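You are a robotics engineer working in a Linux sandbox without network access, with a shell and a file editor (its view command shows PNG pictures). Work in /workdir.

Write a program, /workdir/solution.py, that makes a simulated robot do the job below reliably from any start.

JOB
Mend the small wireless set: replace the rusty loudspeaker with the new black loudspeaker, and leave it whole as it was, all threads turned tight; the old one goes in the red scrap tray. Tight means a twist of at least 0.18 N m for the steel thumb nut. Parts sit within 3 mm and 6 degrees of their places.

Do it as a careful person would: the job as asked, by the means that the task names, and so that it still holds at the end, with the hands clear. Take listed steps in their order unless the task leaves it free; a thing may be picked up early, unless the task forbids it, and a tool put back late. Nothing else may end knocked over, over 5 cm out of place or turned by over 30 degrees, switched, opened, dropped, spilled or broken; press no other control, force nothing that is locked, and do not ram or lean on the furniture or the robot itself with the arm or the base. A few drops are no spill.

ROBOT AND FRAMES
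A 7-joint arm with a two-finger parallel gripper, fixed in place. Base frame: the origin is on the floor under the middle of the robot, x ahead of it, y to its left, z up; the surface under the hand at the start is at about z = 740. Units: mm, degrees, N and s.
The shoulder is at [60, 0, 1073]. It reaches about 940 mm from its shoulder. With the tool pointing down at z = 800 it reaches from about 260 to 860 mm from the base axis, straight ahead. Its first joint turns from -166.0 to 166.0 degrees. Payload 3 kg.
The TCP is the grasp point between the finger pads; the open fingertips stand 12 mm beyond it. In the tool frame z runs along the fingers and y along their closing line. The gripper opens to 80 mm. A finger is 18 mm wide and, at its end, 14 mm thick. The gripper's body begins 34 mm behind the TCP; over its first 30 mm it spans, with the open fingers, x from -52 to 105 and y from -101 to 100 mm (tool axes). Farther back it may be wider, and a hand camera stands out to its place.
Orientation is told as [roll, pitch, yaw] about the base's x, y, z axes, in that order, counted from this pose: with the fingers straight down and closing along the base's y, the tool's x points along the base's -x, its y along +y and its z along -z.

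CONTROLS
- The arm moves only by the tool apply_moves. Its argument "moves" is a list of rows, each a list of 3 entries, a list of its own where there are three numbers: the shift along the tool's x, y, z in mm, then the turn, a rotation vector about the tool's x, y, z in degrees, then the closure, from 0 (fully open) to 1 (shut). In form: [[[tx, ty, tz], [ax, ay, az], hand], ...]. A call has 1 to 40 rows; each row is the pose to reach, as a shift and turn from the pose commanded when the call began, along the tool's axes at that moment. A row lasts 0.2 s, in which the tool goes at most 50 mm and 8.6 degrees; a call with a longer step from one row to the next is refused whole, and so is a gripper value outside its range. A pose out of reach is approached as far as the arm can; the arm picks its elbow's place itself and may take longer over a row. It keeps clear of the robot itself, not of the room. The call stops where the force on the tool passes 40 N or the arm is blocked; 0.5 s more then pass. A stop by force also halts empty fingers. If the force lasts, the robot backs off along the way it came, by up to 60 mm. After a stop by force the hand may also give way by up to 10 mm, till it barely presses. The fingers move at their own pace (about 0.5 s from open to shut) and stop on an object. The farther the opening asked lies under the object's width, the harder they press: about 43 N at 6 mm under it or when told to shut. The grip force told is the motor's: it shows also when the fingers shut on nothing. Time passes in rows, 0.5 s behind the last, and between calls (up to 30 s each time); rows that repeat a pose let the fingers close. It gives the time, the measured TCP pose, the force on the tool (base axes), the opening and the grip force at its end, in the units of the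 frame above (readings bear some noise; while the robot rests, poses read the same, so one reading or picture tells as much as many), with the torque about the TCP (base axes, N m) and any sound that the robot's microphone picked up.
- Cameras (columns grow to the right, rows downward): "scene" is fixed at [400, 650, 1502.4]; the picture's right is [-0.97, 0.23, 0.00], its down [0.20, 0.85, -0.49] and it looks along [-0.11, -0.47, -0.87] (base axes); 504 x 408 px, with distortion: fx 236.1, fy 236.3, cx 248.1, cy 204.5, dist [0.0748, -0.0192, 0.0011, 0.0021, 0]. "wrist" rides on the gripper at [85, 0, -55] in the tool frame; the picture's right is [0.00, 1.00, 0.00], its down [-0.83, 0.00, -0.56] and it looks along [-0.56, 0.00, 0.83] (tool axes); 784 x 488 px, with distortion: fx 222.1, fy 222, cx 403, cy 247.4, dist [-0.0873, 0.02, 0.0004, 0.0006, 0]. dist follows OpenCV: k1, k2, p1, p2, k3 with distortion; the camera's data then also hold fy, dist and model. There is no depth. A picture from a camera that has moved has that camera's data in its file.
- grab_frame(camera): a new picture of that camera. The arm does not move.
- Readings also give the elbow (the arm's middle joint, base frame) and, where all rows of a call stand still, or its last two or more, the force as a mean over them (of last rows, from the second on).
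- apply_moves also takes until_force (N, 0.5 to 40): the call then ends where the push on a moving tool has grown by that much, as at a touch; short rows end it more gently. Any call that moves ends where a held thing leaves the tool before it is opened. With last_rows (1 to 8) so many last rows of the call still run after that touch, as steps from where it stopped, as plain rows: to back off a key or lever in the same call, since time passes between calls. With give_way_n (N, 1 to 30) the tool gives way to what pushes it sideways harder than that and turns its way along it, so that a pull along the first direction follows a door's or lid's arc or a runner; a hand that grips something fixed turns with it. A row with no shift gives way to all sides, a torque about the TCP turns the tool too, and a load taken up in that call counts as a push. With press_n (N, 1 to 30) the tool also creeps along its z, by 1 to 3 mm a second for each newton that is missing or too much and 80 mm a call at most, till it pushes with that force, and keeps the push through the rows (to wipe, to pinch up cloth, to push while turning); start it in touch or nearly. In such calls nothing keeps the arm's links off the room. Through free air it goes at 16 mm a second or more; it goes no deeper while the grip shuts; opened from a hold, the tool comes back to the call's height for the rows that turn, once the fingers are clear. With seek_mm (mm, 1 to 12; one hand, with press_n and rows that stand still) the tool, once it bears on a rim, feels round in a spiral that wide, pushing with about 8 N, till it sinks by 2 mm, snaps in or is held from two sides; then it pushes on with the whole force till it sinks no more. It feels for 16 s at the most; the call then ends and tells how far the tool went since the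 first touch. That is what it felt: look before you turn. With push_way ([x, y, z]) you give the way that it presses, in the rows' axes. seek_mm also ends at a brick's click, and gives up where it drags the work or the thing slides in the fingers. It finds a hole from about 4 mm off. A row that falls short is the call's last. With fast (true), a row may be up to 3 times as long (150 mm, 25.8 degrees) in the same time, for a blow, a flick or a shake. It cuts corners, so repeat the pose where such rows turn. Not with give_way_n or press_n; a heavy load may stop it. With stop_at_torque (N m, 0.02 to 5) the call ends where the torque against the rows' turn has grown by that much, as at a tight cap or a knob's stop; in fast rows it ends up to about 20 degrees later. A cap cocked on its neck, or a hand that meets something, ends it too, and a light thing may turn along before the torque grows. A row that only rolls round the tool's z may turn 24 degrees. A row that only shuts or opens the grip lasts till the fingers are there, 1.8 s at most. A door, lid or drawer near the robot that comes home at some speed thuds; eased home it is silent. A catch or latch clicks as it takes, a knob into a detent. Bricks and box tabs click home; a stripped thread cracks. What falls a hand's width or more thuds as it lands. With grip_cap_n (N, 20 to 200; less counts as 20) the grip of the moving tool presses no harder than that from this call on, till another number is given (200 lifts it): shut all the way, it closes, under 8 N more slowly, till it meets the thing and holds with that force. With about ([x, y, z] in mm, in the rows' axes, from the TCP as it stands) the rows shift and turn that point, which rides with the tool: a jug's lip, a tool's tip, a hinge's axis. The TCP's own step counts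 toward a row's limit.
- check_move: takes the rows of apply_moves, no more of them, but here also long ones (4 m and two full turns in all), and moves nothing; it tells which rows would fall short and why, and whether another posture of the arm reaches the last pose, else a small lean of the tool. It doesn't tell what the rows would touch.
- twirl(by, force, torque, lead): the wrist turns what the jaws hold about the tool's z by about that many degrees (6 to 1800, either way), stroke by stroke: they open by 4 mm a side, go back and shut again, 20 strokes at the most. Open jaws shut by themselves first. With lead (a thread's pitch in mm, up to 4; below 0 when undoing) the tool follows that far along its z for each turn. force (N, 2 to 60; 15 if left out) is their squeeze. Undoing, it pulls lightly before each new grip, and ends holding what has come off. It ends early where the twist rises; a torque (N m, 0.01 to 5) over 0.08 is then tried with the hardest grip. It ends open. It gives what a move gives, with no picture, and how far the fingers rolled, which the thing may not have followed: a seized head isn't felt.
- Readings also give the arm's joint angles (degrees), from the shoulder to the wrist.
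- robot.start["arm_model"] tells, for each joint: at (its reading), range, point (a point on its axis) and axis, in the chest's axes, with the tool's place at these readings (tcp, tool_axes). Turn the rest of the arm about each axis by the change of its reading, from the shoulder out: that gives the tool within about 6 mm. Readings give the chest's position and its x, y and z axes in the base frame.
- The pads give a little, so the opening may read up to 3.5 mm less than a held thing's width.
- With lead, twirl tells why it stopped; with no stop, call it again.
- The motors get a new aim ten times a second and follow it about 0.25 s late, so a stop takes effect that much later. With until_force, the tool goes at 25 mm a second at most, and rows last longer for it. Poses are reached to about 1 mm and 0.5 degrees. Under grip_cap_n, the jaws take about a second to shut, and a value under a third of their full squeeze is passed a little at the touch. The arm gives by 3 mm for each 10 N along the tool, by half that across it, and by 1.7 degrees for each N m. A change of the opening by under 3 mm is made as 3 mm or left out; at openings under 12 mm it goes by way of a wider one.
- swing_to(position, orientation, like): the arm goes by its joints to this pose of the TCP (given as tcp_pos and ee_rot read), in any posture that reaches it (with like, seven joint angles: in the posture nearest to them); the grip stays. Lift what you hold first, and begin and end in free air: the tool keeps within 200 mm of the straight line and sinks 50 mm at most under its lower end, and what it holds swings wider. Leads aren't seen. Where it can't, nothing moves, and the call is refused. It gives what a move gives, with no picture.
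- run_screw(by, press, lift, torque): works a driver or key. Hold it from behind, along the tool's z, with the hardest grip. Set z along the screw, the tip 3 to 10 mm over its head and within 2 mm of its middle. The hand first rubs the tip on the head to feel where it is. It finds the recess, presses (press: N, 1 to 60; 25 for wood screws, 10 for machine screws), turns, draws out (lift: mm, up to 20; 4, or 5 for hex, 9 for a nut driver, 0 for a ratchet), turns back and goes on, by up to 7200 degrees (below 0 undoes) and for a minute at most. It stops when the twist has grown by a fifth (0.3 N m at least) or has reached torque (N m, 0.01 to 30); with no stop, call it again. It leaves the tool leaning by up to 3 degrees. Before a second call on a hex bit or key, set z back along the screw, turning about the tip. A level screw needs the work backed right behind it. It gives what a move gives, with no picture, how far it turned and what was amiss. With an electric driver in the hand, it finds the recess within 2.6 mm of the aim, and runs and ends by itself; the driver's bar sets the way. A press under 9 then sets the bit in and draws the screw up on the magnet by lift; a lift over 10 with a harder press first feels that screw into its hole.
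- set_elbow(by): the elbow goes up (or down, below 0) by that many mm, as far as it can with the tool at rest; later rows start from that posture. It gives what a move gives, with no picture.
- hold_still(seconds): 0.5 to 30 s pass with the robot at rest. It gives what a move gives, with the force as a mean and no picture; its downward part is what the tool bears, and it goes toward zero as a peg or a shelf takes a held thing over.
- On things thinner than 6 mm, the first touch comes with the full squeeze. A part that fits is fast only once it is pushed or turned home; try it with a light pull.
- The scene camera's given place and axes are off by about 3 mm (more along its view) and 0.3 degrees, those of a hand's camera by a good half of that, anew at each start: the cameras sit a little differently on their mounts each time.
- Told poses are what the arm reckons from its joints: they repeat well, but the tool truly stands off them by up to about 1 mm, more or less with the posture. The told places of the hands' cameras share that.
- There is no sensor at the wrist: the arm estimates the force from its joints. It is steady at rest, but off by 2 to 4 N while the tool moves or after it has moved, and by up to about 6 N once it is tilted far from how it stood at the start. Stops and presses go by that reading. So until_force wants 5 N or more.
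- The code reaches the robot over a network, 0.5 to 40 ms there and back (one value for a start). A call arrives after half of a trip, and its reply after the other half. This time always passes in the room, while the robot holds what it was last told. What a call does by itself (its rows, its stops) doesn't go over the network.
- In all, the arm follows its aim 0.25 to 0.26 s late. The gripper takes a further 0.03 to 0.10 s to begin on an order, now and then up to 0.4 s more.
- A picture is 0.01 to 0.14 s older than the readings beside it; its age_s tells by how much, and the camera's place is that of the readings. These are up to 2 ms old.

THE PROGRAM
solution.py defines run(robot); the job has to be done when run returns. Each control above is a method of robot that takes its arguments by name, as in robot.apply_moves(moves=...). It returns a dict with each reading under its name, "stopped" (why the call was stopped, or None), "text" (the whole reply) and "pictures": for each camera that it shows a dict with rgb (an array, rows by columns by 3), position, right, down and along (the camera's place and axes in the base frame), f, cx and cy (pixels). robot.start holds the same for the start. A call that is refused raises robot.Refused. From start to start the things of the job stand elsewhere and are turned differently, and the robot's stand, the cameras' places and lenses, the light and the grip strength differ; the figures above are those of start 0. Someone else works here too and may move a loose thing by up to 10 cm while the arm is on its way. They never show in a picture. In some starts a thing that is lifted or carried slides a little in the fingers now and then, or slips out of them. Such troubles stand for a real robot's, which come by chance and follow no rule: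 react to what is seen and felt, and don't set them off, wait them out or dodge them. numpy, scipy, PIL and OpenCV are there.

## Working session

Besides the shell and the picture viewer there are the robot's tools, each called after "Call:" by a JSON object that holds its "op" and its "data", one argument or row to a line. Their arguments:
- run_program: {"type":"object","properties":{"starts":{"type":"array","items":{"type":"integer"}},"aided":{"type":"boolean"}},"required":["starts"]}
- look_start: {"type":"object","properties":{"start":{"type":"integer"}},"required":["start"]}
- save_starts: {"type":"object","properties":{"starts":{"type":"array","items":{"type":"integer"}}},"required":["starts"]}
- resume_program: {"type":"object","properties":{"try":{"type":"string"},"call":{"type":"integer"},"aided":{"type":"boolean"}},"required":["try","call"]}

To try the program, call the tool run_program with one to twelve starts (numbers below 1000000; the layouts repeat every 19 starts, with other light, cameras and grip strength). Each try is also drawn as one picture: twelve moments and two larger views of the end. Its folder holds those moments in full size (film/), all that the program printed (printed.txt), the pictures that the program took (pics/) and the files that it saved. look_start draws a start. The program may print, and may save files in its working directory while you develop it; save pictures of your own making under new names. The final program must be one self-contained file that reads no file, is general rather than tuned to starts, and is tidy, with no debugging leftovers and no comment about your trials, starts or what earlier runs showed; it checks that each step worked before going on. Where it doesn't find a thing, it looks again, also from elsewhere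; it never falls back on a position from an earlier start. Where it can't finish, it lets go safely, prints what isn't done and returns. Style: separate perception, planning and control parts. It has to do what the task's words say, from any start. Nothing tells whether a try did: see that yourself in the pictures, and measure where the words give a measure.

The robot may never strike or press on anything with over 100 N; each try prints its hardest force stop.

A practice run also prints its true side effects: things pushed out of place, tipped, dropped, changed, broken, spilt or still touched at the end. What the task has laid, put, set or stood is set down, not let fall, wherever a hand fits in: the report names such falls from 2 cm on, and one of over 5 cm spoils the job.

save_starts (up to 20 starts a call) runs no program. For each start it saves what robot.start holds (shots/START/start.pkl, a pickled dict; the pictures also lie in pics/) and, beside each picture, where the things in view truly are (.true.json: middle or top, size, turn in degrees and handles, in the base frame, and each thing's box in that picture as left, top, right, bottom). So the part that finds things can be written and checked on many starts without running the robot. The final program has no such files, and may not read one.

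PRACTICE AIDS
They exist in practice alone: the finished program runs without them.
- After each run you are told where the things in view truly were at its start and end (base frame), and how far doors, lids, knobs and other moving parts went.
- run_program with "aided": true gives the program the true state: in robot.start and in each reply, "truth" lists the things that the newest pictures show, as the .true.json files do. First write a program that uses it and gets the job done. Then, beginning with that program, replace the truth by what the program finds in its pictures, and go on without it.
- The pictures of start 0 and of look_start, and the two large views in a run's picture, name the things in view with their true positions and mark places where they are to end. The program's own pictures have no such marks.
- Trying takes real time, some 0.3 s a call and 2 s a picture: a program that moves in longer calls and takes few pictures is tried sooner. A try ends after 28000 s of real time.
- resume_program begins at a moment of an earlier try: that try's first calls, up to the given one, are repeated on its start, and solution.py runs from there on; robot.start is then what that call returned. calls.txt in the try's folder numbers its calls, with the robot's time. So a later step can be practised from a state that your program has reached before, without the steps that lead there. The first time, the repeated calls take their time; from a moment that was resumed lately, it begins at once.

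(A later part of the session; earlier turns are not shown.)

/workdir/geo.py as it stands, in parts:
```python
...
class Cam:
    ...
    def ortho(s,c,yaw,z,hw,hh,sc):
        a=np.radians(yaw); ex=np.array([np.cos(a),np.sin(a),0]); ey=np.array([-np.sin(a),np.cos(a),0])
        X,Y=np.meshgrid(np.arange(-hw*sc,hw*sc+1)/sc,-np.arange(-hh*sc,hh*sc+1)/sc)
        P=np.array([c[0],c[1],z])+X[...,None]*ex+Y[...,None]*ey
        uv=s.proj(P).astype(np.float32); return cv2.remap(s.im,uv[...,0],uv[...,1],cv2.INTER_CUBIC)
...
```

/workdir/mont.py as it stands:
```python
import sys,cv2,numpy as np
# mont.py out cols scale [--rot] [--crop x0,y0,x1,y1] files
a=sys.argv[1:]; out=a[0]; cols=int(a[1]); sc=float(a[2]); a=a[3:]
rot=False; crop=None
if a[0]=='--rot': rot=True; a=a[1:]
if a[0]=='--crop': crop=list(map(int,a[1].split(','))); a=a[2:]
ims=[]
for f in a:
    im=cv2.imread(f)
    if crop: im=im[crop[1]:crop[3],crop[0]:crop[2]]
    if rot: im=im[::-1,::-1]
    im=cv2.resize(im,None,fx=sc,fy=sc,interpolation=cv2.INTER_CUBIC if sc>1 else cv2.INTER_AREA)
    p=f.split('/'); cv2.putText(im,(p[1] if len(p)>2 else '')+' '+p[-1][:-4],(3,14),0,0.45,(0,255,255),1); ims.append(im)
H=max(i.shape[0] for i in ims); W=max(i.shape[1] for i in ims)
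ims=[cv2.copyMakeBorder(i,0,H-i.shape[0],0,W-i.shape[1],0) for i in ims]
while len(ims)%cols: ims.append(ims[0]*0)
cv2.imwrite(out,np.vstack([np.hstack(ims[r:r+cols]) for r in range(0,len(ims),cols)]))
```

```bash
cd /workdir; cat runs/012_start14/printed.txt | sed 's/ T \[[^]]*\]//' | cut -c1-900 | grep -v '^go.*w 1[345].*]  $' | head -150
```

```text
go t 400.2 [700.2, -1.1, 930.6] [0.1, 2.1, 7.0] F [2.1, -0.5, -4.6] w 51.1 44.6 J [-14.0, 26.6, 15.5, 103.8, -8.9, 52.9, -1.5]  
CHECK {'stopped': None, 'text': 'would fall short: row 1 (row 1: the arm is stretched; short by 89.0 mm and 0.0 degrees; no clear posture reaches the last pose from here)', 'would fall short': 'row 1 (row 1: the arm is stretched; short by 89.0 mm and 0.0 degrees; no clear posture reaches the last pose from here)', 'truth': [{'name': 'midget radio cabinet', 'centre': [650.0, -213.0, 798.0], 'size': [249.0, 194.0, 116.0], 'yaw': -81.0, 'tilt': 0, 'foot_top_z': [740.0, 856.0]}, {'name': 'new black loudspeaker', 'centre': [707.0, 63.0, 764.0], 'size': [120.0, 120.0, 48.0], 'yaw': -76.0, 'tilt': 0, 'foot_top_z': [740.0, 788.0]}, {'name': 'white speaker clamp', 'centre': [543.0, 46.0, 753.0], 'size': [38.0, 38.0, 48.0], 'yaw': -90.0, 'tilt': 104, 'foot_top_z': [725.0, 781.0]}, {'name': 'white speaker clamp', 'centre': [557.0, 89.0, 764.0], 'size': [38.0, 38.0, 48.0], 'yaw': -69.0, 'tilt': 0, '
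CHECK {'stopped': None, 'text': 'would fall short: row 1 (row 1: the arm is stretched; short by 13.0 mm and 1.0 degrees; no clear posture reaches the last pose from here)', 'would fall short': 'row 1 (row 1: the arm is stretched; short by 13.0 mm and 1.0 degrees; no clear posture reaches the last pose from here)', 'truth': [{'name': 'midget radio cabinet', 'centre': [650.0, -213.0, 798.0], 'size': [249.0, 194.0, 116.0], 'yaw': -81.0, 'tilt': 0, 'foot_top_z': [740.0, 856.0]}, {'name': 'new black loudspeaker', 'centre': [707.0, 63.0, 764.0], 'size': [120.0, 120.0, 48.0], 'yaw': -76.0, 'tilt': 0, 'foot_top_z': [740.0, 788.0]}, {'name': 'white speaker clamp', 'centre': [543.0, 46.0, 753.0], 'size': [38.0, 38.0, 48.0], 'yaw': -90.0, 'tilt': 104, 'foot_top_z': [725.0, 781.0]}, {'name': 'white speaker clamp', 'centre': [557.0, 89.0, 764.0], 'size': [38.0, 38.0, 48.0], 'yaw': -69.0, 'tilt': 0, '
CHECK {'stopped': None, 'text': 'every row is in reach', 'every row is in reach': '', 'truth': [{'name': 'midget radio cabinet', 'centre': [650.0, -213.0, 798.0], 'size': [249.0, 194.0, 116.0], 'yaw': -81.0, 'tilt': 0, 'foot_top_z': [740.0, 856.0]}, {'name': 'new black loudspeaker', 'centre': [707.0, 63.0, 764.0], 'size': [120.0, 120.0, 48.0], 'yaw': -76.0, 'tilt': 0, 'foot_top_z': [740.0, 788.0]}, {'name': 'white speaker clamp', 'centre': [543.0, 46.0, 753.0], 'size': [38.0, 38.0, 48.0], 'yaw': -90.0, 'tilt': 104, 'foot_top_z': [725.0, 781.0]}, {'name': 'white speaker clamp', 'centre': [557.0, 89.0, 764.0], 'size': [38.0, 38.0, 48.0], 'yaw': -69.0, 'tilt': 0, 'foot_top_z': [740.0, 788.0]}, {'name': 'plywood shelf', 'centre': [541.0, 231.0, 757.0], 'size': [184.0, 128.0, 34.0], 'yaw': -90.0, 'tilt': 0, 'foot_top_z': [740.0, 774.0]}, {'name': 'blue battery pack', 'centre': [498.0, 231.0,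 
CHECK {'stopped': None, 'text': 'every row is in reach', 'every row is in reach': '', 'truth': [{'name': 'midget radio cabinet', 'centre': [650.0, -213.0, 798.0], 'size': [249.0, 194.0, 116.0], 'yaw': -81.0, 'tilt': 0, 'foot_top_z': [740.0, 856.0]}, {'name': 'new black loudspeaker', 'centre': [707.0, 63.0, 764.0], 'size': [120.0, 120.0, 48.0], 'yaw': -76.0, 'tilt': 0, 'foot_top_z': [740.0, 788.0]}, {'name': 'white speaker clamp', 'centre': [543.0, 46.0, 753.0], 'size': [38.0, 38.0, 48.0], 'yaw': -90.0, 'tilt': 104, 'foot_top_z': [725.0, 781.0]}, {'name': 'white speaker clamp', 'centre': [557.0, 89.0, 764.0], 'size': [38.0, 38.0, 48.0], 'yaw': -69.0, 'tilt': 0, 'foot_top_z': [740.0, 788.0]}, {'name': 'plywood shelf', 'centre': [541.0, 231.0, 757.0], 'size': [184.0, 128.0, 34.0], 'yaw': -90.0, 'tilt': 0, 'foot_top_z': [740.0, 774.0]}, {'name': 'blue battery pack', 'centre': [498.0, 231.0, 
go t 402.3 [899.6, 105.1, 867.0] [0.3, -11.4, 7.0] F [0.8, -1.7, -5.6] w 51.1 45.2 J [3.7, 77.5, 12.5, 26.4, -12.8, 65.3, 2.4]  
    midget radio cabinet [[650.0, -213.0, 798.0], [249.0, 194.0, 116.0], -81.0, 0, [740.0, 856.0]]
    new black loudspeaker [[707.0, 63.0, 764.0], [120.0, 120.0, 48.0], -76.0, 0, [740.0, 788.0]]
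    white speaker clamp [[543.0, 46.0, 753.0], [38.0, 38.0, 48.0], -90.0, 104, [725.0, 781.0]]
    white speaker clamp [[557.0, 89.0, 764.0], [38.0, 38.0, 48.0], -69.0, 0, [740.0, 788.0]]
    plywood shelf [[541.0, 231.0, 757.0], [184.0, 128.0, 34.0], -90.0, 0, [740.0, 774.0]]
    blue battery pack [[498.0, 231.0, 756.0], [70.0, 32.0, 19.0], -90.0, 0, [746.0, 765.0]]
    red wireless module [[584.0, 231.0, 755.0], [54.0, 28.0, 18.0], -90.0, 0, [746.0, 764.0]]
    midget back cover [[659.0, -453.0, 751.0], [227.0, 157.0, 23.0], -81.0, 0, [740.0, 763.0]]
    steel thumb nut [[519.0, -30.0, 747.0], [26.0, 26.0, 15.0], 179.0, 0, [740.0, 755.0]]
    steel thumb nut [[518.0, 30.0, 747.0], [26.0, 26.0, 15.0], -102.0, 0, [740.0, 755.0]]
    rusty loudspeaker [[901.0, 105.0, 848.0], [120.0, 120.0, 48.0], -52.0, 13, [806.0, 891.0]]
go t 405.2 [896.7, 104.1, 823.3] [0.2, -11.2, 7.0] F [0.5, -0.2, -2.6] w 51.1 44.5 J [6.5, 79.6, 2.0, 28.2, -2.0, 61.0, 0.4] STOP stopped in row 6: the force on the tool changed by as much as was asked; the commanded pose now lies on the row's line, as far along as the tool got
grip t 406.8 [897.0, 105.5, 821.7] [0.2, -11.4, 7.0] F [1.9, -1.3, -0.5] w 72.2 0.1 J [6.6, 80.5, 2.0, 27.0, -1.9, 61.1, 0.5]  
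go t 408.1 [876.7, 105.8, 881.8] [0.2, -11.5, 7.0] F [1.3, -1.4, -0.4] w 72.2 0.0 J [4.7, 59.9, 4.6, 56.1, -4.7, 52.6, 2.1]  
    midget radio cabinet [[650.0, -213.0, 798.0], [249.0, 194.0, 116.0], -81.0, 0, [740.0, 856.0]]
    new black loudspeaker [[707.0, 63.0, 764.0], [120.0, 120.0, 48.0], -76.0, 0, [740.0, 788.0]]
    white speaker clamp [[543.0, 46.0, 753.0], [38.0, 38.0, 48.0], -90.0, 104, [725.0, 781.0]]
    white speaker clamp [[557.0, 89.0, 764.0], [38.0, 38.0, 48.0], -69.0, 0, [740.0, 788.0]]
    plywood shelf [[541.0, 231.0, 757.0], [184.0, 128.0, 34.0], -90.0, 0, [740.0, 774.0]]
    blue battery pack [[498.0, 231.0, 756.0], [70.0, 32.0, 19.0], -90.0, 0, [746.0, 765.0]]
    red wireless module [[584.0, 231.0, 755.0], [54.0, 28.0, 18.0], -90.0, 0, [746.0, 764.0]]
    midget back cover [[659.0, -453.0, 751.0], [227.0, 157.0, 23.0], -81.0, 0, [740.0, 763.0]]
    steel thumb nut [[519.0, -30.0, 747.0], [26.0, 26.0, 15.0], 179.0, 0, [740.0, 755.0]]
    steel thumb nut [[518.0, 30.0, 747.0], [26.0, 26.0, 15.0], -102.0, 0, [740.0, 755.0]]
    rusty loudspeaker [[905.0, 107.0, 780.0], [120.0, 120.0, 48.0], -51.0, 12, [739.0, 822.0]]
go t 409.8 [707.3, 64.1, 856.5] [0.0, 1.5, -16.1] F [0.4, 0.0, -2.1] w 72.2 0.0 J [4.8, 33.9, 0.8, 102.9, 0.2, 44.6, 21.4]  
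go t 410.7 [707.7, 64.5, 816.0] [0.0, 1.6, -16.0] F [-0.6, -0.5, -0.7] w 72.2 0.0 J [4.9, 38.4, 0.8, 102.2, 0.2, 40.9, 21.4]  
go t 411.6 [707.7, 64.5, 798.1] [0.0, 1.6, -16.0] F [1.0, -0.8, -1.1] w 72.2 0.1 J [4.9, 40.4, 0.7, 101.8, 0.2, 39.3, 21.4]  
go t 412.5 [707.2, 63.0, 788.4] [0.0, 1.6, -16.0] F [2.2, -0.5, -0.3] w 72.2 0.1 J [4.8, 41.5, 0.7, 101.6, 0.2, 38.4, 21.2]  
grip t 413.9 [707.1, 62.9, 788.6] [-0.1, 1.6, -16.0] F [0.7, -0.6, 1.7] w 51.0 44.9 J [4.8, 41.4, 0.7, 101.7, 0.1, 38.4, 21.3]  
go t 415.4 [705.6, 62.6, 928.6] [-0.1, 1.7, -16.0] F [1.3, 0.1, -5.1] w 51.0 45.1 J [4.8, 27.0, 0.7, 102.3, 0.3, 52.3, 21.2]  
    midget radio cabinet [[650.0, -213.0, 798.0], [249.0, 194.0, 116.0], -81.0, 0, [740.0, 856.0]]
    new black loudspeaker [[705.0, 62.0, 904.0], [120.0, 120.0, 48.0], -76.0, 0, [880.0, 928.0]]
    white speaker clamp [[543.0, 46.0, 753.0], [38.0, 38.0, 48.0], -90.0, 104, [725.0, 781.0]]
    white speaker clamp [[557.0, 89.0, 764.0], [38.0, 38.0, 48.0], -69.0, 0, [740.0, 788.0]]
    plywood shelf [[541.0, 231.0, 757.0], [184.0, 128.0, 34.0], -90.0, 0, [740.0, 774.0]]
    blue battery pack [[498.0, 231.0, 756.0], [70.0, 32.0, 19.0], -90.0, 0, [746.0, 765.0]]
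    red wireless module [[584.0, 231.0, 755.0], [54.0, 28.0, 18.0], -90.0, 0, [746.0, 764.0]]
    midget back cover [[659.0, -453.0, 751.0], [227.0, 157.0, 23.0], -81.0, 0, [740.0, 763.0]]
    steel thumb nut [[519.0, -30.0, 747.0], [26.0, 26.0, 15.0], 179.0, 0, [740.0, 755.0]]
    steel thumb nut [[518.0, 30.0, 747.0], [26.0, 26.0, 15.0], -102.0, 0, [740.0, 755.0]]
    rusty loudspeaker [[905.0, 107.0, 780.0], [120.0, 120.0, 48.0], -51.0, 12, [739.0, 822.0]]
go t 417.4 [657.5, -211.9, 930.2] [0.1, 1.7, -21.1] F [1.9, 1.2, -5.7] w 51.0 44.8 J [-13.4, 24.7, -6.8, 105.9, 3.8, 51.3, -0.9]  
go t 418.3 [658.3, -212.4, 859.9] [0.0, 1.5, -21.2] F [1.5, -1.0, -4.8] w 51.0 45.1 J [-13.7, 31.5, -6.2, 106.8, 4.9, 43.5, -1.5]  
go t 420.6 [657.6, -211.9, 813.2] [0.1, 1.6, -21.2] F [0.7, 1.0, -3.9] w 51.0 45.1 J [-14.1, 36.5, -5.7, 106.4, 5.6, 38.9, -1.9]  
go t 422.4 [657.6, -211.8, 798.7] [0.0, 1.6, -21.2] F [0.5, -1.6, -3.1] w 51.0 45.2 J [-14.2, 38.3, -5.6, 106.0, 5.7, 37.6, -1.9] STOP stopped in row 5: the force on the tool changed by as much as was asked; the commanded pose now lies on the row's line, as far along as the tool got
grip t 423.3 [657.6, -211.8, 798.8] [0.0, 1.6, -21.2] F [2.1, -1.2, -1.2] w 72.0 0.0 J [-14.2, 38.3, -5.6, 106.0, 5.7, 37.6, -1.9]  
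go t 424.8 [657.5, -212.0, 899.1] [0.0, 1.6, -21.2] F [1.4, -1.0, -1.9] w 72.0 0.1 J [-13.3, 27.5, -6.7, 106.7, 4.2, 47.6, -1.0]  
    midget radio cabinet [[650.0, -213.0, 798.0], [249.0, 194.0, 116.0], -81.0, 0, [740.0, 856.0]]
    new black loudspeaker [[657.0, -212.0, 774.0], [120.0, 120.0, 48.0], -81.0, 0, [750.0, 798.0]]
    white speaker clamp [[543.0, 46.0, 753.0], [38.0, 38.0, 48.0], -90.0, 104, [725.0, 781.0]]
    white speaker clamp [[557.0, 89.0, 764.0], [38.0, 38.0, 48.0], -69.0, 0, [740.0, 788.0]]
    plywood shelf [[541.0, 231.0, 757.0], [184.0, 128.0, 34.0], -90.0, 0, [740.0, 774.0]]
    blue battery pack [[498.0, 231.0, 756.0], [70.0, 32.0, 19.0], -90.0, 0, [746.0, 765.0]]
    red wireless module [[584.0, 231.0, 755.0], [54.0, 28.0, 18.0], -90.0, 0, [746.0, 764.0]]
    midget back cover [[659.0, -453.0, 751.0], [227.0, 157.0, 23.0], -81.0, 0, [740.0, 763.0]]
    steel thumb nut [[519.0, -30.0, 747.0], [26.0, 26.0, 15.0], 179.0, 0, [740.0, 755.0]]
    steel thumb nut [[518.0, 30.0, 747.0], [26.0, 26.0, 15.0], -102.0, 0, [740.0, 755.0]]
    rusty loudspeaker [[905.0, 107.0, 780.0], [120.0, 120.0, 48.0], -51.0, 12, [739.0, 822.0]]
go t 426.1 [657.5, -211.9, 920.0] [-0.1, 1.6, -20.9] F [-0.1, -1.0, -1.2] w 30.2 0.0 J [-13.2, 25.6, -6.9, 106.2, 3.8, 50.1, -1.1]  
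go t 428.9 [561.8, 84.5, 917.2] [-0.1, 24.2, -25.7] F [1.2, -1.2, -2.8] w 30.2 0.0 J [2.3, 16.7, 3.4, 118.4, 12.3, 66.5, 24.3]  
go t 430.6 [561.3, 85.1, 836.5] [-0.1, 24.2, -25.7] F [1.5, -1.5, -1.6] w 30.2 0.1 J [2.5, 25.3, 3.6, 119.3, 12.9, 57.1, 22.6]  
go t 431.3 [561.6, 86.1, 817.3] [-0.1, 24.2, -25.7] F [0.1, -1.5, 1.0] w 30.2 0.1 J [2.6, 27.7, 3.6, 119.0, 13.1, 55.0, 22.2]  
go t 432.2 [561.3, 86.1, 799.0] [-0.1, 24.3, -25.7] F [0.2, -1.2, -1.6] w 30.2 0.1 J [2.6, 30.0, 3.7, 118.6, 13.2, 53.2, 21.8]  
go t 433.4 [564.1, 85.3, 787.1] [-0.1, 24.2, -25.7] F [0.3, -1.0, 0.0] w 30.2 0.0 J [2.6, 31.7, 3.6, 117.8, 13.3, 52.2, 21.6]  
grip t 434.3 [564.1, 85.3, 787.0] [-0.1, 24.2, -25.7] F [0.2, -1.0, 0.1] w 0.0 32.3 J [2.6, 31.8, 3.6, 117.8, 13.3, 52.2, 21.6]  
go t 435.8 [563.4, 84.6, 927.4] [-0.1, 23.9, -25.7] F [3.2, -2.3, 0.5] w 0.0 31.9 J [2.4, 15.8, 3.3, 118.0, 12.2, 67.5, 24.6]  
    midget radio cabinet [[650.0, -213.0, 798.0], [249.0, 194.0, 116.0], -81.0, 0, [740.0, 856.0]]
    new black loudspeaker [[657.0, -212.0, 774.0], [120.0, 120.0, 48.0], -81.0, 0, [750.0, 798.0]]
    white speaker clamp [[543.0, 46.0, 753.0], [38.0, 38.0, 48.0], -90.0, 104, [725.0, 781.0]]
    white speaker clamp [[603.0, 55.0, 764.0], [38.0, 38.0, 48.0], -70.0, 0, [740.0, 788.0]]
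    plywood shelf [[541.0, 231.0, 757.0], [184.0, 128.0, 34.0], -90.0, 0, [740.0, 774.0]]
    blue battery pack [[498.0, 231.0, 756.0], [70.0, 32.0, 19.0], -90.0, 0, [746.0, 765.0]]
    red wireless module [[584.0, 231.0, 755.0], [54.0, 28.0, 18.0], -90.0, 0, [746.0, 764.0]]
    midget back cover [[659.0, -453.0, 751.0], [227.0, 157.0, 23.0], -81.0, 0, [740.0, 763.0]]
    steel thumb nut [[519.0, -30.0, 747.0], [26.0, 26.0, 15.0], 179.0, 0, [740.0, 755.0]]
    steel thumb nut [[518.0, 30.0, 747.0], [26.0, 26.0, 15.0], -102.0, 0, [740.0, 755.0]]
    rusty loudspeaker [[905.0, 107.0, 780.0], [120.0, 120.0, 48.0], -51.0, 12, [739.0, 822.0]]
go t 437.7 [652.9, -144.7, 928.0] [0.0, 24.1, -25.7] F [-0.6, -0.1, -0.2] w 0.0 31.8 J [-11.1, 34.0, -5.0, 88.7, 6.9, 81.4, 7.4]  
    midget radio cabinet [[650.0, -213.0, 798.0], [249.0, 194.0, 116.0], -81.0, 0, [740.0, 856.0]]
    new black loudspeaker [[657.0, -212.0, 774.0], [120.0, 120.0, 48.0], -81.0, 0, [750.0, 798.0]]
    white speaker clamp [[543.0, 46.0, 753.0], [38.0, 38.0, 48.0], -90.0, 104, [725.0, 781.0]]
    white speaker clamp [[603.0, 55.0, 764.0], [38.0, 38.0, 48.0], -70.0, 0, [740.0, 788.0]]
    plywood shelf [[541.0, 231.0, 757.0], [184.0, 128.0, 34.0], -90.0, 0, [740.0, 774.0]]
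    blue battery pack [[498.0, 231.0, 756.0], [70.0, 32.0, 19.0], -90.0, 0, [746.0, 765.0]]
    red wireless module [[584.0, 231.0, 755.0], [54.0, 28.0, 18.0], -90.0, 0, [746.0, 764.0]]
    midget back cover [[659.0, -453.0, 751.0], [227.0, 157.0, 23.0], -81.0, 0, [740.0, 763.0]]
    steel thumb nut [[519.0, -30.0, 747.0], [26.0, 26.0, 15.0], 179.0, 0, [740.0, 755.0]]
    steel thumb nut [[518.0, 30.0, 747.0], [26.0, 26.0, 15.0], -102.0, 0, [740.0, 755.0]]
    rusty loudspeaker [[905.0, 107.0, 780.0], [120.0, 120.0, 48.0], -51.0, 12, [739.0, 822.0]]
aim [ 652.18 -144.03  902.95]
go t 438.4 [650.4, -144.6, 917.0] [-0.1, 24.0, -25.7] F [1.0, -2.2, -1.3] w 0.0 31.9 J [-11.0, 34.2, -5.0, 89.9, 6.9, 79.8, 7.3]  
go t 439.2 [651.0, -144.6, 911.5] [-0.1, 23.9, -25.7] F [1.5, 0.2, 0.1] w 0.0 32.2 J [-11.0, 34.7, -5.0, 90.0, 6.9, 79.2, 7.2]  
go t 439.9 [648.6, -144.0, 903.9] [-0.1, 24.0, -25.7] F [1.4, -0.8, -2.1] w 0.0 31.6 J [-11.0, 34.9, -5.0, 90.9, 7.0, 78.2, 7.1]  
go t 441.0 [648.6, -144.0, 895.7] [-0.1, 23.9, -25.7] F [0.4, -1.1, 1.1] w 0.0 31.9 J [-11.0, 35.5, -4.9, 91.1, 7.0, 77.3, 7.0]  
PROBE -3 0 [-3.58  0.03  0.95] [-3.58  0.03 -7.25] False [0.4, -1.1, 1.1]
go t 441.7 [648.7, -143.9, 909.4] [-0.1, 23.9, -25.7] F [0.3, -1.0, 0.2] w 0.0 32.4 J [-11.0, 34.4, -5.0, 90.9, 6.9, 78.6, 7.2]  
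go t 442.4 [649.7, -143.4, 916.5] [-0.1, 24.0, -25.7] F [1.0, -0.4, -1.2] w 0.0 32.1 J [-10.9, 34.1, -5.0, 90.2, 6.9, 79.6, 7.4]  
go t 443.2 [649.2, -143.8, 910.9] [-0.1, 23.9, -25.7] F [1.5, -0.1, 1.7] w 0.0 32.2 J [-11.0, 34.4, -5.0, 90.6, 6.9, 78.9, 7.2]  
go t 443.9 [651.1, -144.3, 904.6] [-0.1, 24.0, -25.7] F [-0.6, -1.1, -0.4] w 0.0 31.9 J [-11.0, 35.2, -5.0, 90.2, 7.0, 78.5, 7.2]  
go t 445.0 [650.6, -144.2, 895.3] [-0.1, 24.0, -25.7] F [0.4, -1.1, 1.3] w 0.0 31.7 J [-11.0, 35.9, -4.9, 90.5, 7.1, 77.5, 7.1]  
PROBE -2 0 [-1.08 -0.27  1.65] [-1.58 -0.17 -7.65] False [0.4, -1.1, 1.3]
go t 445.7 [650.5, -144.0, 909.6] [-0.1, 23.9, -25.7] F [1.7, -0.6, -2.2] w 0.0 31.8 J [-11.0, 34.8, -5.0, 90.2, 6.9, 78.8, 7.2]  
go t 446.4 [651.5, -144.2, 916.3] [-0.1, 24.0, -25.7] F [0.2, -2.3, -0.3] w 0.0 31.6 J [-11.0, 34.5, -5.0, 89.6, 6.9, 79.8, 7.3]  
go t 447.2 [651.4, -143.7, 910.8] [-0.1, 23.9, -25.7] F [-1.0, -1.8, 0.5] w 0.0 31.8 J [-11.0, 34.8, -5.0, 89.9, 7.0, 79.1, 7.3]  
go t 448.0 [651.6, -144.4, 904.3] [-0.1, 24.0, -25.7] F [1.7, -0.8, -1.4] w 0.0 31.8 J [-11.0, 35.3, -5.0, 90.0, 7.0, 78.5, 7.2]  
go t 449.1 [651.4, -144.5, 895.7] [-0.1, 24.0, -25.7] F [0.5, -1.2, 0.2] w 0.0 31.8 J [-11.0, 36.0, -4.9, 90.2, 7.1, 77.7, 7.1]  
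PROBE -1 0 [-0.58 -0.37  1.35] [-0.78 -0.47 -7.25] False [0.5, -1.2, 0.2]
go t 449.9 [651.4, -144.6, 910.1] [-0.1, 23.9, -25.7] F [0.6, -1.3, -1.1] w 0.0 31.2 J [-11.0, 34.9, -5.0, 89.9, 6.9, 79.1, 7.2]  
go t 450.6 [652.1, -144.0, 916.1] [-0.1, 24.0, -25.7] F [0.5, -0.6, -0.7] w 0.0 31.6 J [-11.0, 34.6, -5.0, 89.4, 6.9, 79.9, 7.4]  
go t 451.3 [652.4, -144.2, 911.0] [-0.1, 23.9, -25.7] F [1.0, -0.7, -1.4] w 0.0 32.3 J [-11.0, 35.0, -5.0, 89.6, 7.0, 79.3, 7.3]  
go t 452.0 [652.4, -144.2, 905.0] [-0.1, 24.0, -25.7] F [0.7, -1.0, -1.1] w 0.0 31.8 J [-11.0, 35.5, -4.9, 89.7, 7.0, 78.7, 7.2]  
go t 453.1 [652.5, -144.3, 895.9] [-0.1, 24.0, -25.7] F [0.4, -1.1, -1.8] w 0.0 32.2 J [-11.0, 36.2, -4.9, 89.9, 7.1, 77.8, 7.1]  
PROBE 0 0 [ 0.22 -0.17  2.05] [ 0.32 -0.27 -7.05] False [0.4, -1.1, -1.8]
go t 453.9 [652.3, -144.3, 910.2] [-0.1, 23.9, -25.7] F [0.7, -2.5, -0.5] w 0.0 31.9 J [-11.0, 35.0, -5.0, 89.7, 7.0, 79.1, 7.3]  
go t 454.6 [653.4, -144.5, 916.9] [-0.1, 24.0, -25.7] F [0.5, 0.0, -0.2] w 0.0 32.3 J [-11.0, 34.7, -5.0, 89.1, 6.9, 80.1, 7.4]  
go t 455.3 [653.3, -144.6, 910.9] [-0.1, 24.0, -25.7] F [-0.4, -0.6, 0.0] w 0.0 32.2 J [-11.0, 35.2, -5.0, 89.2, 7.0, 79.5, 7.3]  
go t 456.0 [652.7, -143.5, 904.7] [-0.1, 24.0, -25.7] F [-0.4, -2.4, 1.0] w 0.0 31.3 J [-10.9, 35.5, -4.9, 89.7, 7.0, 78.7, 7.3]  
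go t 457.1 [652.8, -143.5, 895.8] [-0.1, 24.0, -25.7] F [0.7, -1.9, 0.2] w 0.0 32.3 J [-11.0, 36.2, -4.9, 89.9, 7.1, 77.8, 7.2]  
PROBE 1 0 [0.52 0.53 1.75] [ 0.62  0.53 -7.15] False [0.7, -1.9, 0.2]
go t 457.9 [652.6, -143.8, 909.7] [-0.1, 23.9, -25.7] F [1.8, -0.9, -1.7] w 0.0 31.8 J [-10.9, 35.1, -5.0, 89.6, 7.0, 79.2, 7.3]  
go t 458.6 [653.7, -143.6, 916.6] [-0.1, 24.0, -25.7] F [-0.3, -0.9, -2.6] w 0.0 32.3 J [-10.9, 34.8, -5.0, 89.0, 6.9, 80.1, 7.5]  
go t 459.3 [654.1, -143.3, 911.0] [-0.1, 24.0, -25.7] F [-0.8, -0.8, -1.4] w 0.0 32.6 J [-10.9, 35.3, -4.9, 89.1, 7.0, 79.5, 7.4]  
go t 460.0 [654.7, -144.6, 905.0] [-0.1, 23.9, -25.7] F [-0.1, -1.3, -2.4] w 0.0 32.3 J [-11.0, 35.9, -4.9, 89.0, 7.0, 79.0, 7.3]  
go t 461.1 [654.6, -144.6, 895.9] [-0.1, 24.0, -25.7] F [1.3, -0.8, -0.9] w 0.0 31.9 J [-11.0, 36.6, -4.9, 89.3, 7.1, 78.0, 7.2]  
PROBE 2 0 [ 2.52 -0.57  2.05] [ 2.42 -0.57 -7.05] False [1.3, -0.8, -0.9]
go t 461.9 [654.5, -144.6, 909.7] [-0.1, 23.9, -25.7] F [0.6, -0.6, -0.1] w 0.0 32.1 J [-11.0, 35.4, -5.0, 89.0, 7.0, 79.4, 7.3]  
go t 462.6 [655.0, -144.1, 916.8] [-0.1, 23.9, -25.7] F [-0.9, -2.0, -1.7] w 0.0 31.5 J [-11.0, 35.0, -5.0, 88.7, 6.9, 80.2, 7.4]  
go t 463.3 [654.9, -144.6, 910.5] [-0.1, 24.0, -25.7] F [1.3, -1.9, -1.8] w 0.0 32.0 J [-11.0, 35.5, -5.0, 88.8, 7.0, 79.6, 7.3]  
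go t 464.1 [656.0, -144.3, 904.9] [-0.1, 23.9, -25.7] F [0.2, -3.5, -0.3] w 0.0 31.8 J [-11.0, 36.1, -4.9, 88.8, 7.0, 79.1, 7.3]  
go t 465.3 [655.5, -144.4, 896.0] [-0.1, 24.0, -25.7] F [0.3, -2.0, -0.1] w 0.0 32.1 J [-11.0, 36.7, -4.9, 89.0, 7.1, 78.2, 7.2]  
PROBE 3 0 [ 3.82 -0.27  1.95] [ 3.32 -0.37 -6.95] False [0.3, -2.0, -0.1]
go t 466.0 [655.3, -144.0, 909.9] [-0.1, 24.0, -25.7] F [1.2, -2.2, 0.0] w 0.0 32.0 J [-11.0, 35.6, -4.9, 88.7, 7.0, 79.6, 7.4]  
go t 466.7 [652.3, -147.2, 916.9] [-0.1, 24.0, -25.7] F [-0.1, -2.7, -0.3] w 0.0 31.6 J [-11.2, 34.7, -5.1, 89.2, 6.9, 80.0, 7.1]  
go t 467.4 [652.4, -147.6, 911.6] [-0.1, 24.0, -25.7] F [0.0, -1.5, -0.2] w 0.0 32.2 J [-11.2, 35.1, -5.1, 89.3, 6.9, 79.5, 7.0]  
go t 468.1 [652.0, -146.5, 904.7] [-0.1, 23.9, -25.7] F [1.2, -0.9, 0.0] w 0.0 31.1 J [-11.1, 35.5, -5.0, 89.7, 7.0, 78.7, 7.0]  
go t 469.3 [651.9, -146.7, 895.7] [-0.1, 24.0, -25.7] F [-0.7, -0.2, -0.4] w 0.0 32.1 J [-11.1, 36.2, -5.0, 89.9, 7.0, 77.8, 6.9]  
PROBE 0 -3 [-0.18 -2.47  1.75] [-0.28 -2.67 -7.25] False [-0.7, -0.2, -0.4]
go t 470.0 [652.5, -145.9, 909.5] [-0.1, 23.9, -25.7] F [1.1, -2.3, -1.0] w 0.0 31.7 J [-11.1, 35.2, -5.0, 89.5, 6.9, 79.2, 7.2]  
go t 470.7 [652.2, -145.9, 916.7] [-0.1, 23.9, -25.7] F [0.4, -0.8, -1.3] w 0.0 31.9 J [-11.1, 34.6, -5.1, 89.3, 6.9, 80.0, 7.2]  
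go t 471.4 [652.0, -145.1, 910.4] [-0.1, 23.9, -25.7] F [0.2, -0.8, -1.6] w 0.0 32.2 J [-11.0, 35.0, -5.0, 89.6, 6.9, 79.2, 7.2]  
go t 472.1 [652.9, -146.2, 905.1] [-0.1, 24.0, -25.7] F [0.1, -0.9, -1.8] w 0.0 31.4 J [-11.1, 35.6, -5.0, 89.4, 7.0, 78.8, 7.1]  
go t 473.2 [652.3, -146.4, 895.9] [-0.1, 24.0, -25.7] F [1.9, -1.1, -2.7] w 0.0 32.0 J [-11.1, 36.3, -5.0, 89.8, 7.0, 77.9, 7.0]  
PROBE 0 -2 [ 0.72 -2.17  2.15] [ 0.12 -2.37 -7.05] False [1.9, -1.1, -2.7]
```

```bash
cd /workdir; ls runs/012_start14/pics | grep png | tr '\n' ' '; f=($(ls runs/012_start14/pics/*_wrist.png)); python3 mont.py v/a.png 2 1 ${f[0]} ${f[1]} ${f[2]} ${f[4]} ${f[7]} ${f[8]}; cat runs/012_start14/printed.txt | grep -A1 -i 'spiral\|felt\|sank' | cut -c1-600
```

```text
215_wrist.png 222_wrist.png 226_wrist.png 228_wrist.png 235_wrist.png 237_wrist.png 240_wrist.png 244_wrist.png 248_wrist.png 254_wrist.png 257_wrist.png 325_wrist.png 330_wrist.png 332_wrist.png 335_wrist.png 339_wrist.png 345_wrist.png 348_wrist.png 353_wrist.png 355_wrist.png 358_wrist.png 
```

View /workdir/v/a.png

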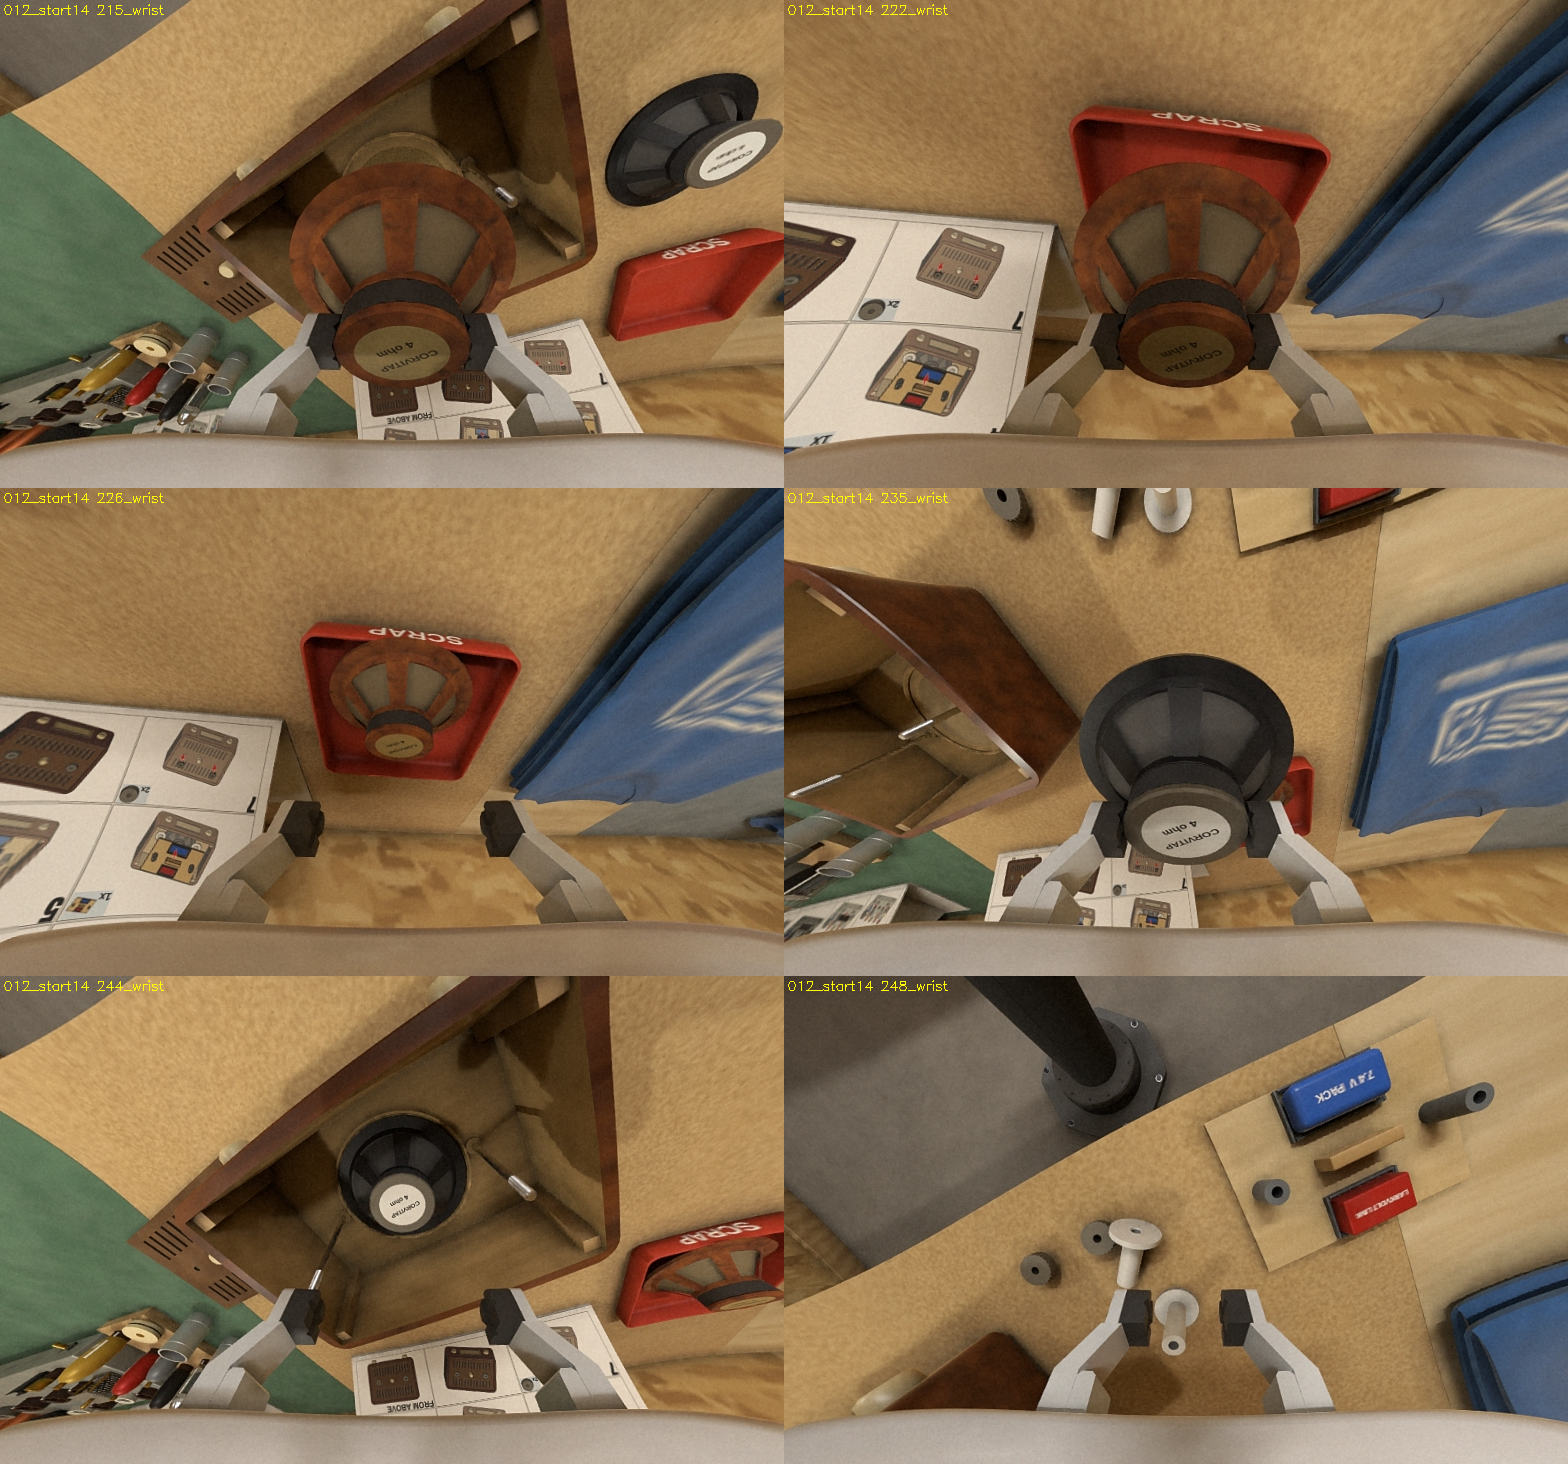

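```bash
cd /workdir; python3 mont.py v/a.png 2 1 runs/012_start14/pics/{254,335,339,345}_wrist.png; grep -n "spiral\|press" runs/012_start14/printed.txt | cut -c1-300 | head; tail -75 runs/012_start14/printed.txt | grep -v '^    [mnpbrs]' | sed 's/ T \[[^]]*\]//; s/ J \[[^]]*\]//' | cut -c1-200
```

```text
grip t 497.0 [652.4, -144.4, 867.6] [0.7, 24.0, -25.9] F [1.5, -2.0, 0.0] w 28.1 0.1  
go t 498.5 [652.4, -144.4, 956.9] [0.7, 24.0, -25.9] F [-0.5, -0.4, -2.1] w 28.1 0.1  
    white speaker clamp [[543.0, 46.0, 753.0], [38.0, 38.0, 48.0], -90.0, 104, [725.0, 781.0]]
    white speaker clamp [[603.0, 55.0, 764.0], [38.0, 38.0, 48.0], -70.0, 0, [740.0, 788.0]]
go t 499.8 [652.3, -144.4, 919.5] [0.7, 24.0, -25.9] F [-1.5, -0.1, -1.5] w 31.0 0.1  
go t 502.1 [490.4, 95.0, 917.2] [-0.1, 23.7, 44.5] F [-0.8, -1.0, -1.7] w 31.0 0.0  
go t 503.2 [490.6, 95.2, 837.1] [0.2, 24.0, 44.2] F [-1.3, 0.1, -1.3] w 31.0 0.1  
go t 504.0 [491.3, 94.6, 817.0] [0.2, 24.0, 44.2] F [-0.1, -0.9, -1.3] w 31.0 0.0  
go t 504.9 [491.0, 94.7, 799.6] [0.2, 24.0, 44.2] F [-0.8, -1.3, -1.6] w 31.0 0.1  
go t 506.0 [492.3, 94.2, 787.0] [0.2, 24.0, 44.2] F [-0.7, -1.3, -1.9] w 31.0 0.1  
grip t 506.9 [492.3, 94.3, 787.1] [0.2, 23.9, 44.2] F [-0.9, -1.3, -1.7] w 0.0 35.0  
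go t 508.4 [491.9, 94.0, 927.1] [0.1, 23.9, 44.2] F [-1.0, 0.3, -1.7] w 0.0 35.2  
    white speaker clamp [[543.0, 46.0, 753.0], [38.0, 38.0, 48.0], -90.0, 104, [725.0, 781.0]]
    white speaker clamp [[603.0, 55.0, 764.0], [38.0, 38.0, 48.0], -70.0, 0, [740.0, 788.0]]
go t 511.9 [674.6, -277.2, 927.0] [0.1, 24.0, 44.2] F [-0.4, -1.7, -1.8] w 0.0 34.5  
    white speaker clamp [[543.0, 46.0, 753.0], [38.0, 38.0, 48.0], -90.0, 104, [725.0, 781.0]]
    white speaker clamp [[603.0, 55.0, 764.0], [38.0, 38.0, 48.0], -70.0, 0, [740.0, 788.0]]
aim [ 673.42 -278.14  902.95]
go t 513.4 [673.7, -277.7, 912.3] [0.1, 24.0, 44.2] F [1.0, -0.5, -1.2] w 0.0 34.8  
go t 514.1 [673.2, -278.8, 904.0] [0.1, 24.0, 44.1] F [0.1, 0.2, -0.4] w 0.0 34.6  
go t 515.6 [673.6, -278.4, 892.8] [0.1, 24.0, 44.2] F [-1.1, -0.8, -2.4] w 0.0 34.8  
go t 517.6 [674.3, -278.3, 868.3] [0.1, 24.0, 44.2] F [-0.5, -1.8, -0.9] w 0.0 34.9 STOP stopped in row 4: the force on the tool changed by as much as was asked; the commanded pose now lies on the row
go t 518.7 [674.7, -278.0, 868.0] [-0.4, 24.1, 43.9] F [-1.5, -1.2, -1.2] w 0.0 34.5 STOP stopped in row 3: the force on the tool changed by as much as was asked; the commanded pose now lies on the ro
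    white speaker clamp [[543.0, 46.0, 753.0], [38.0, 38.0, 48.0], -90.0, 104, [725.0, 781.0]]
    white speaker clamp [[603.0, 55.0, 764.0], [38.0, 38.0, 48.0], -70.0, 0, [740.0, 788.0]]
grip t 519.6 [673.6, -278.5, 867.8] [-0.6, 23.7, 44.4] F [-0.7, -0.5, -1.0] w 28.1 0.0  
go t 521.1 [672.8, -278.2, 957.5] [-0.5, 23.6, 44.4] F [-1.5, -1.9, -2.0] w 28.1 0.1  
    white speaker clamp [[543.0, 46.0, 753.0], [38.0, 38.0, 48.0], -90.0, 104, [725.0, 781.0]]
    white speaker clamp [[603.0, 55.0, 764.0], [38.0, 38.0, 48.0], -70.0, 0, [740.0, 788.0]]
```

View /workdir/v/a.png

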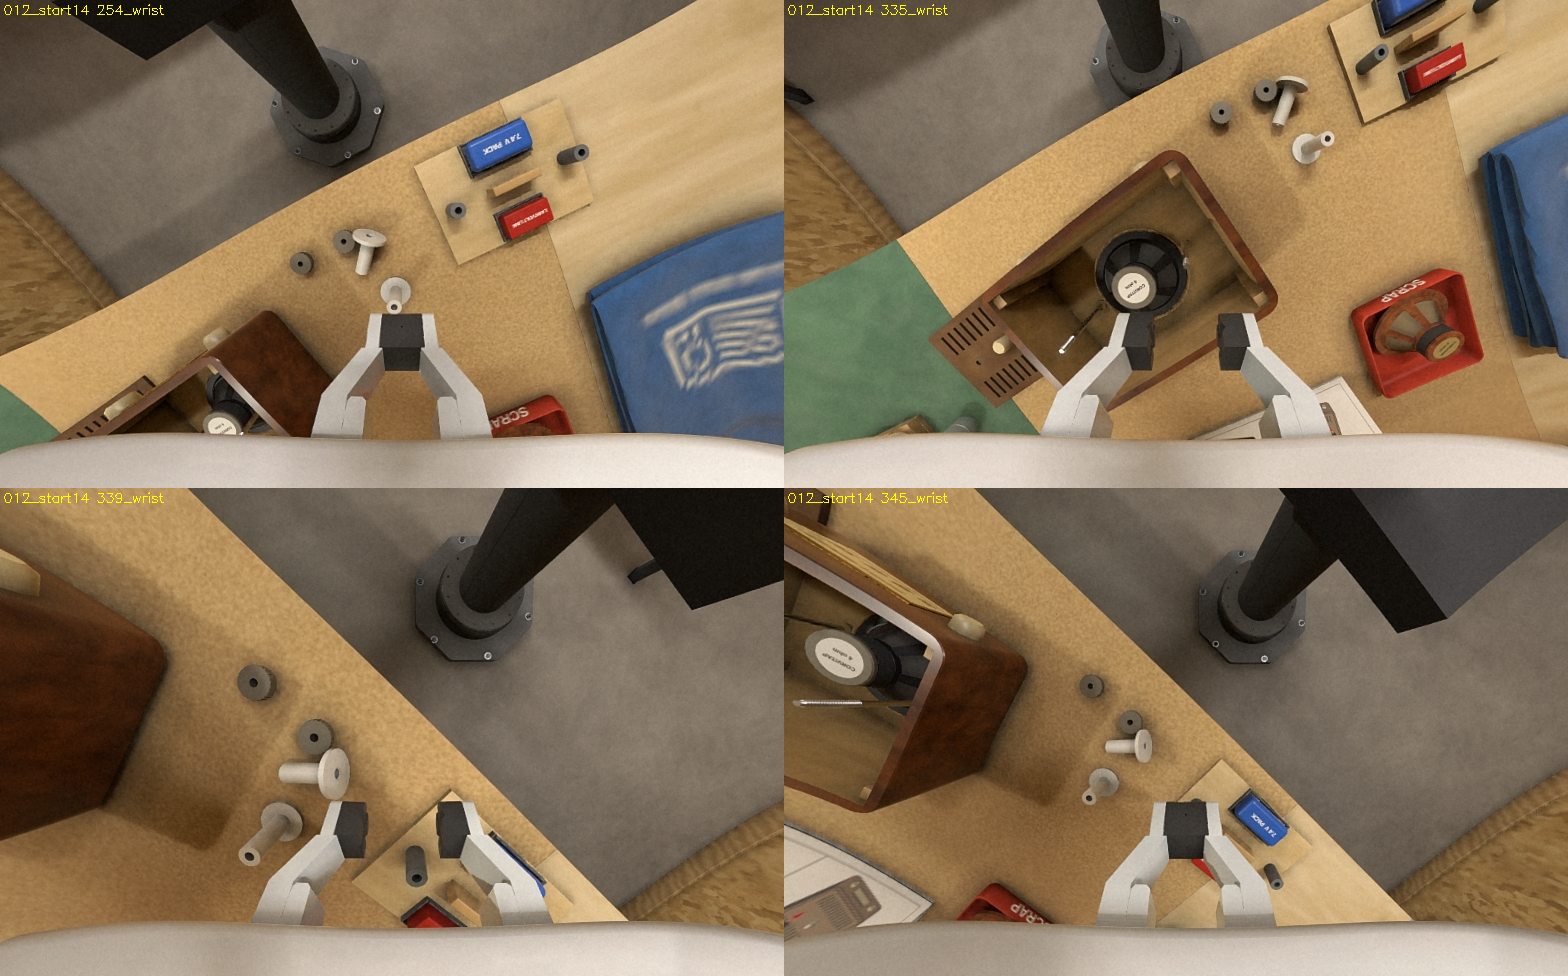

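```bash
cd /workdir; cat > t4.py <<'EOF'
from geo import *
import sys
ims=[]
for s in map(int,sys.argv[1:]):
    c=Cam(f'shots/{s}/pics/000_wrist.png'); d=Cam(f'shots/{s}/pics/000_scene.png')
    yaw=-90 if s==14 else -45
    ctr=[750,0] if s==14 else [530,400]
    row=[]
    for k in(d,c):
        im=k.ortho(ctr,yaw,740,700,380,0.55)
        a=np.radians(yaw); ex=np.array([np.cos(a),np.sin(a)]); ey=np.array([-np.sin(a),np.cos(a)])
        def px(p): q=np.array(p)-ctr; return (int((q@ex+700)*.55),int((380-q@ey)*.55))
        for r in(300,780): cv2.circle(im,px([60,0]),int(r*.55),(255,255,0),1)
        cv2.putText(im,str(s),(3,14),0,0.5,(0,255,255),1); row.append(im)
    ims.append(np.hstack(row))
cv2.imwrite('v/a.png',np.vstack(ims))
EOF
python3 t4.py 0 8 12 15
```

```text
(no output)
```

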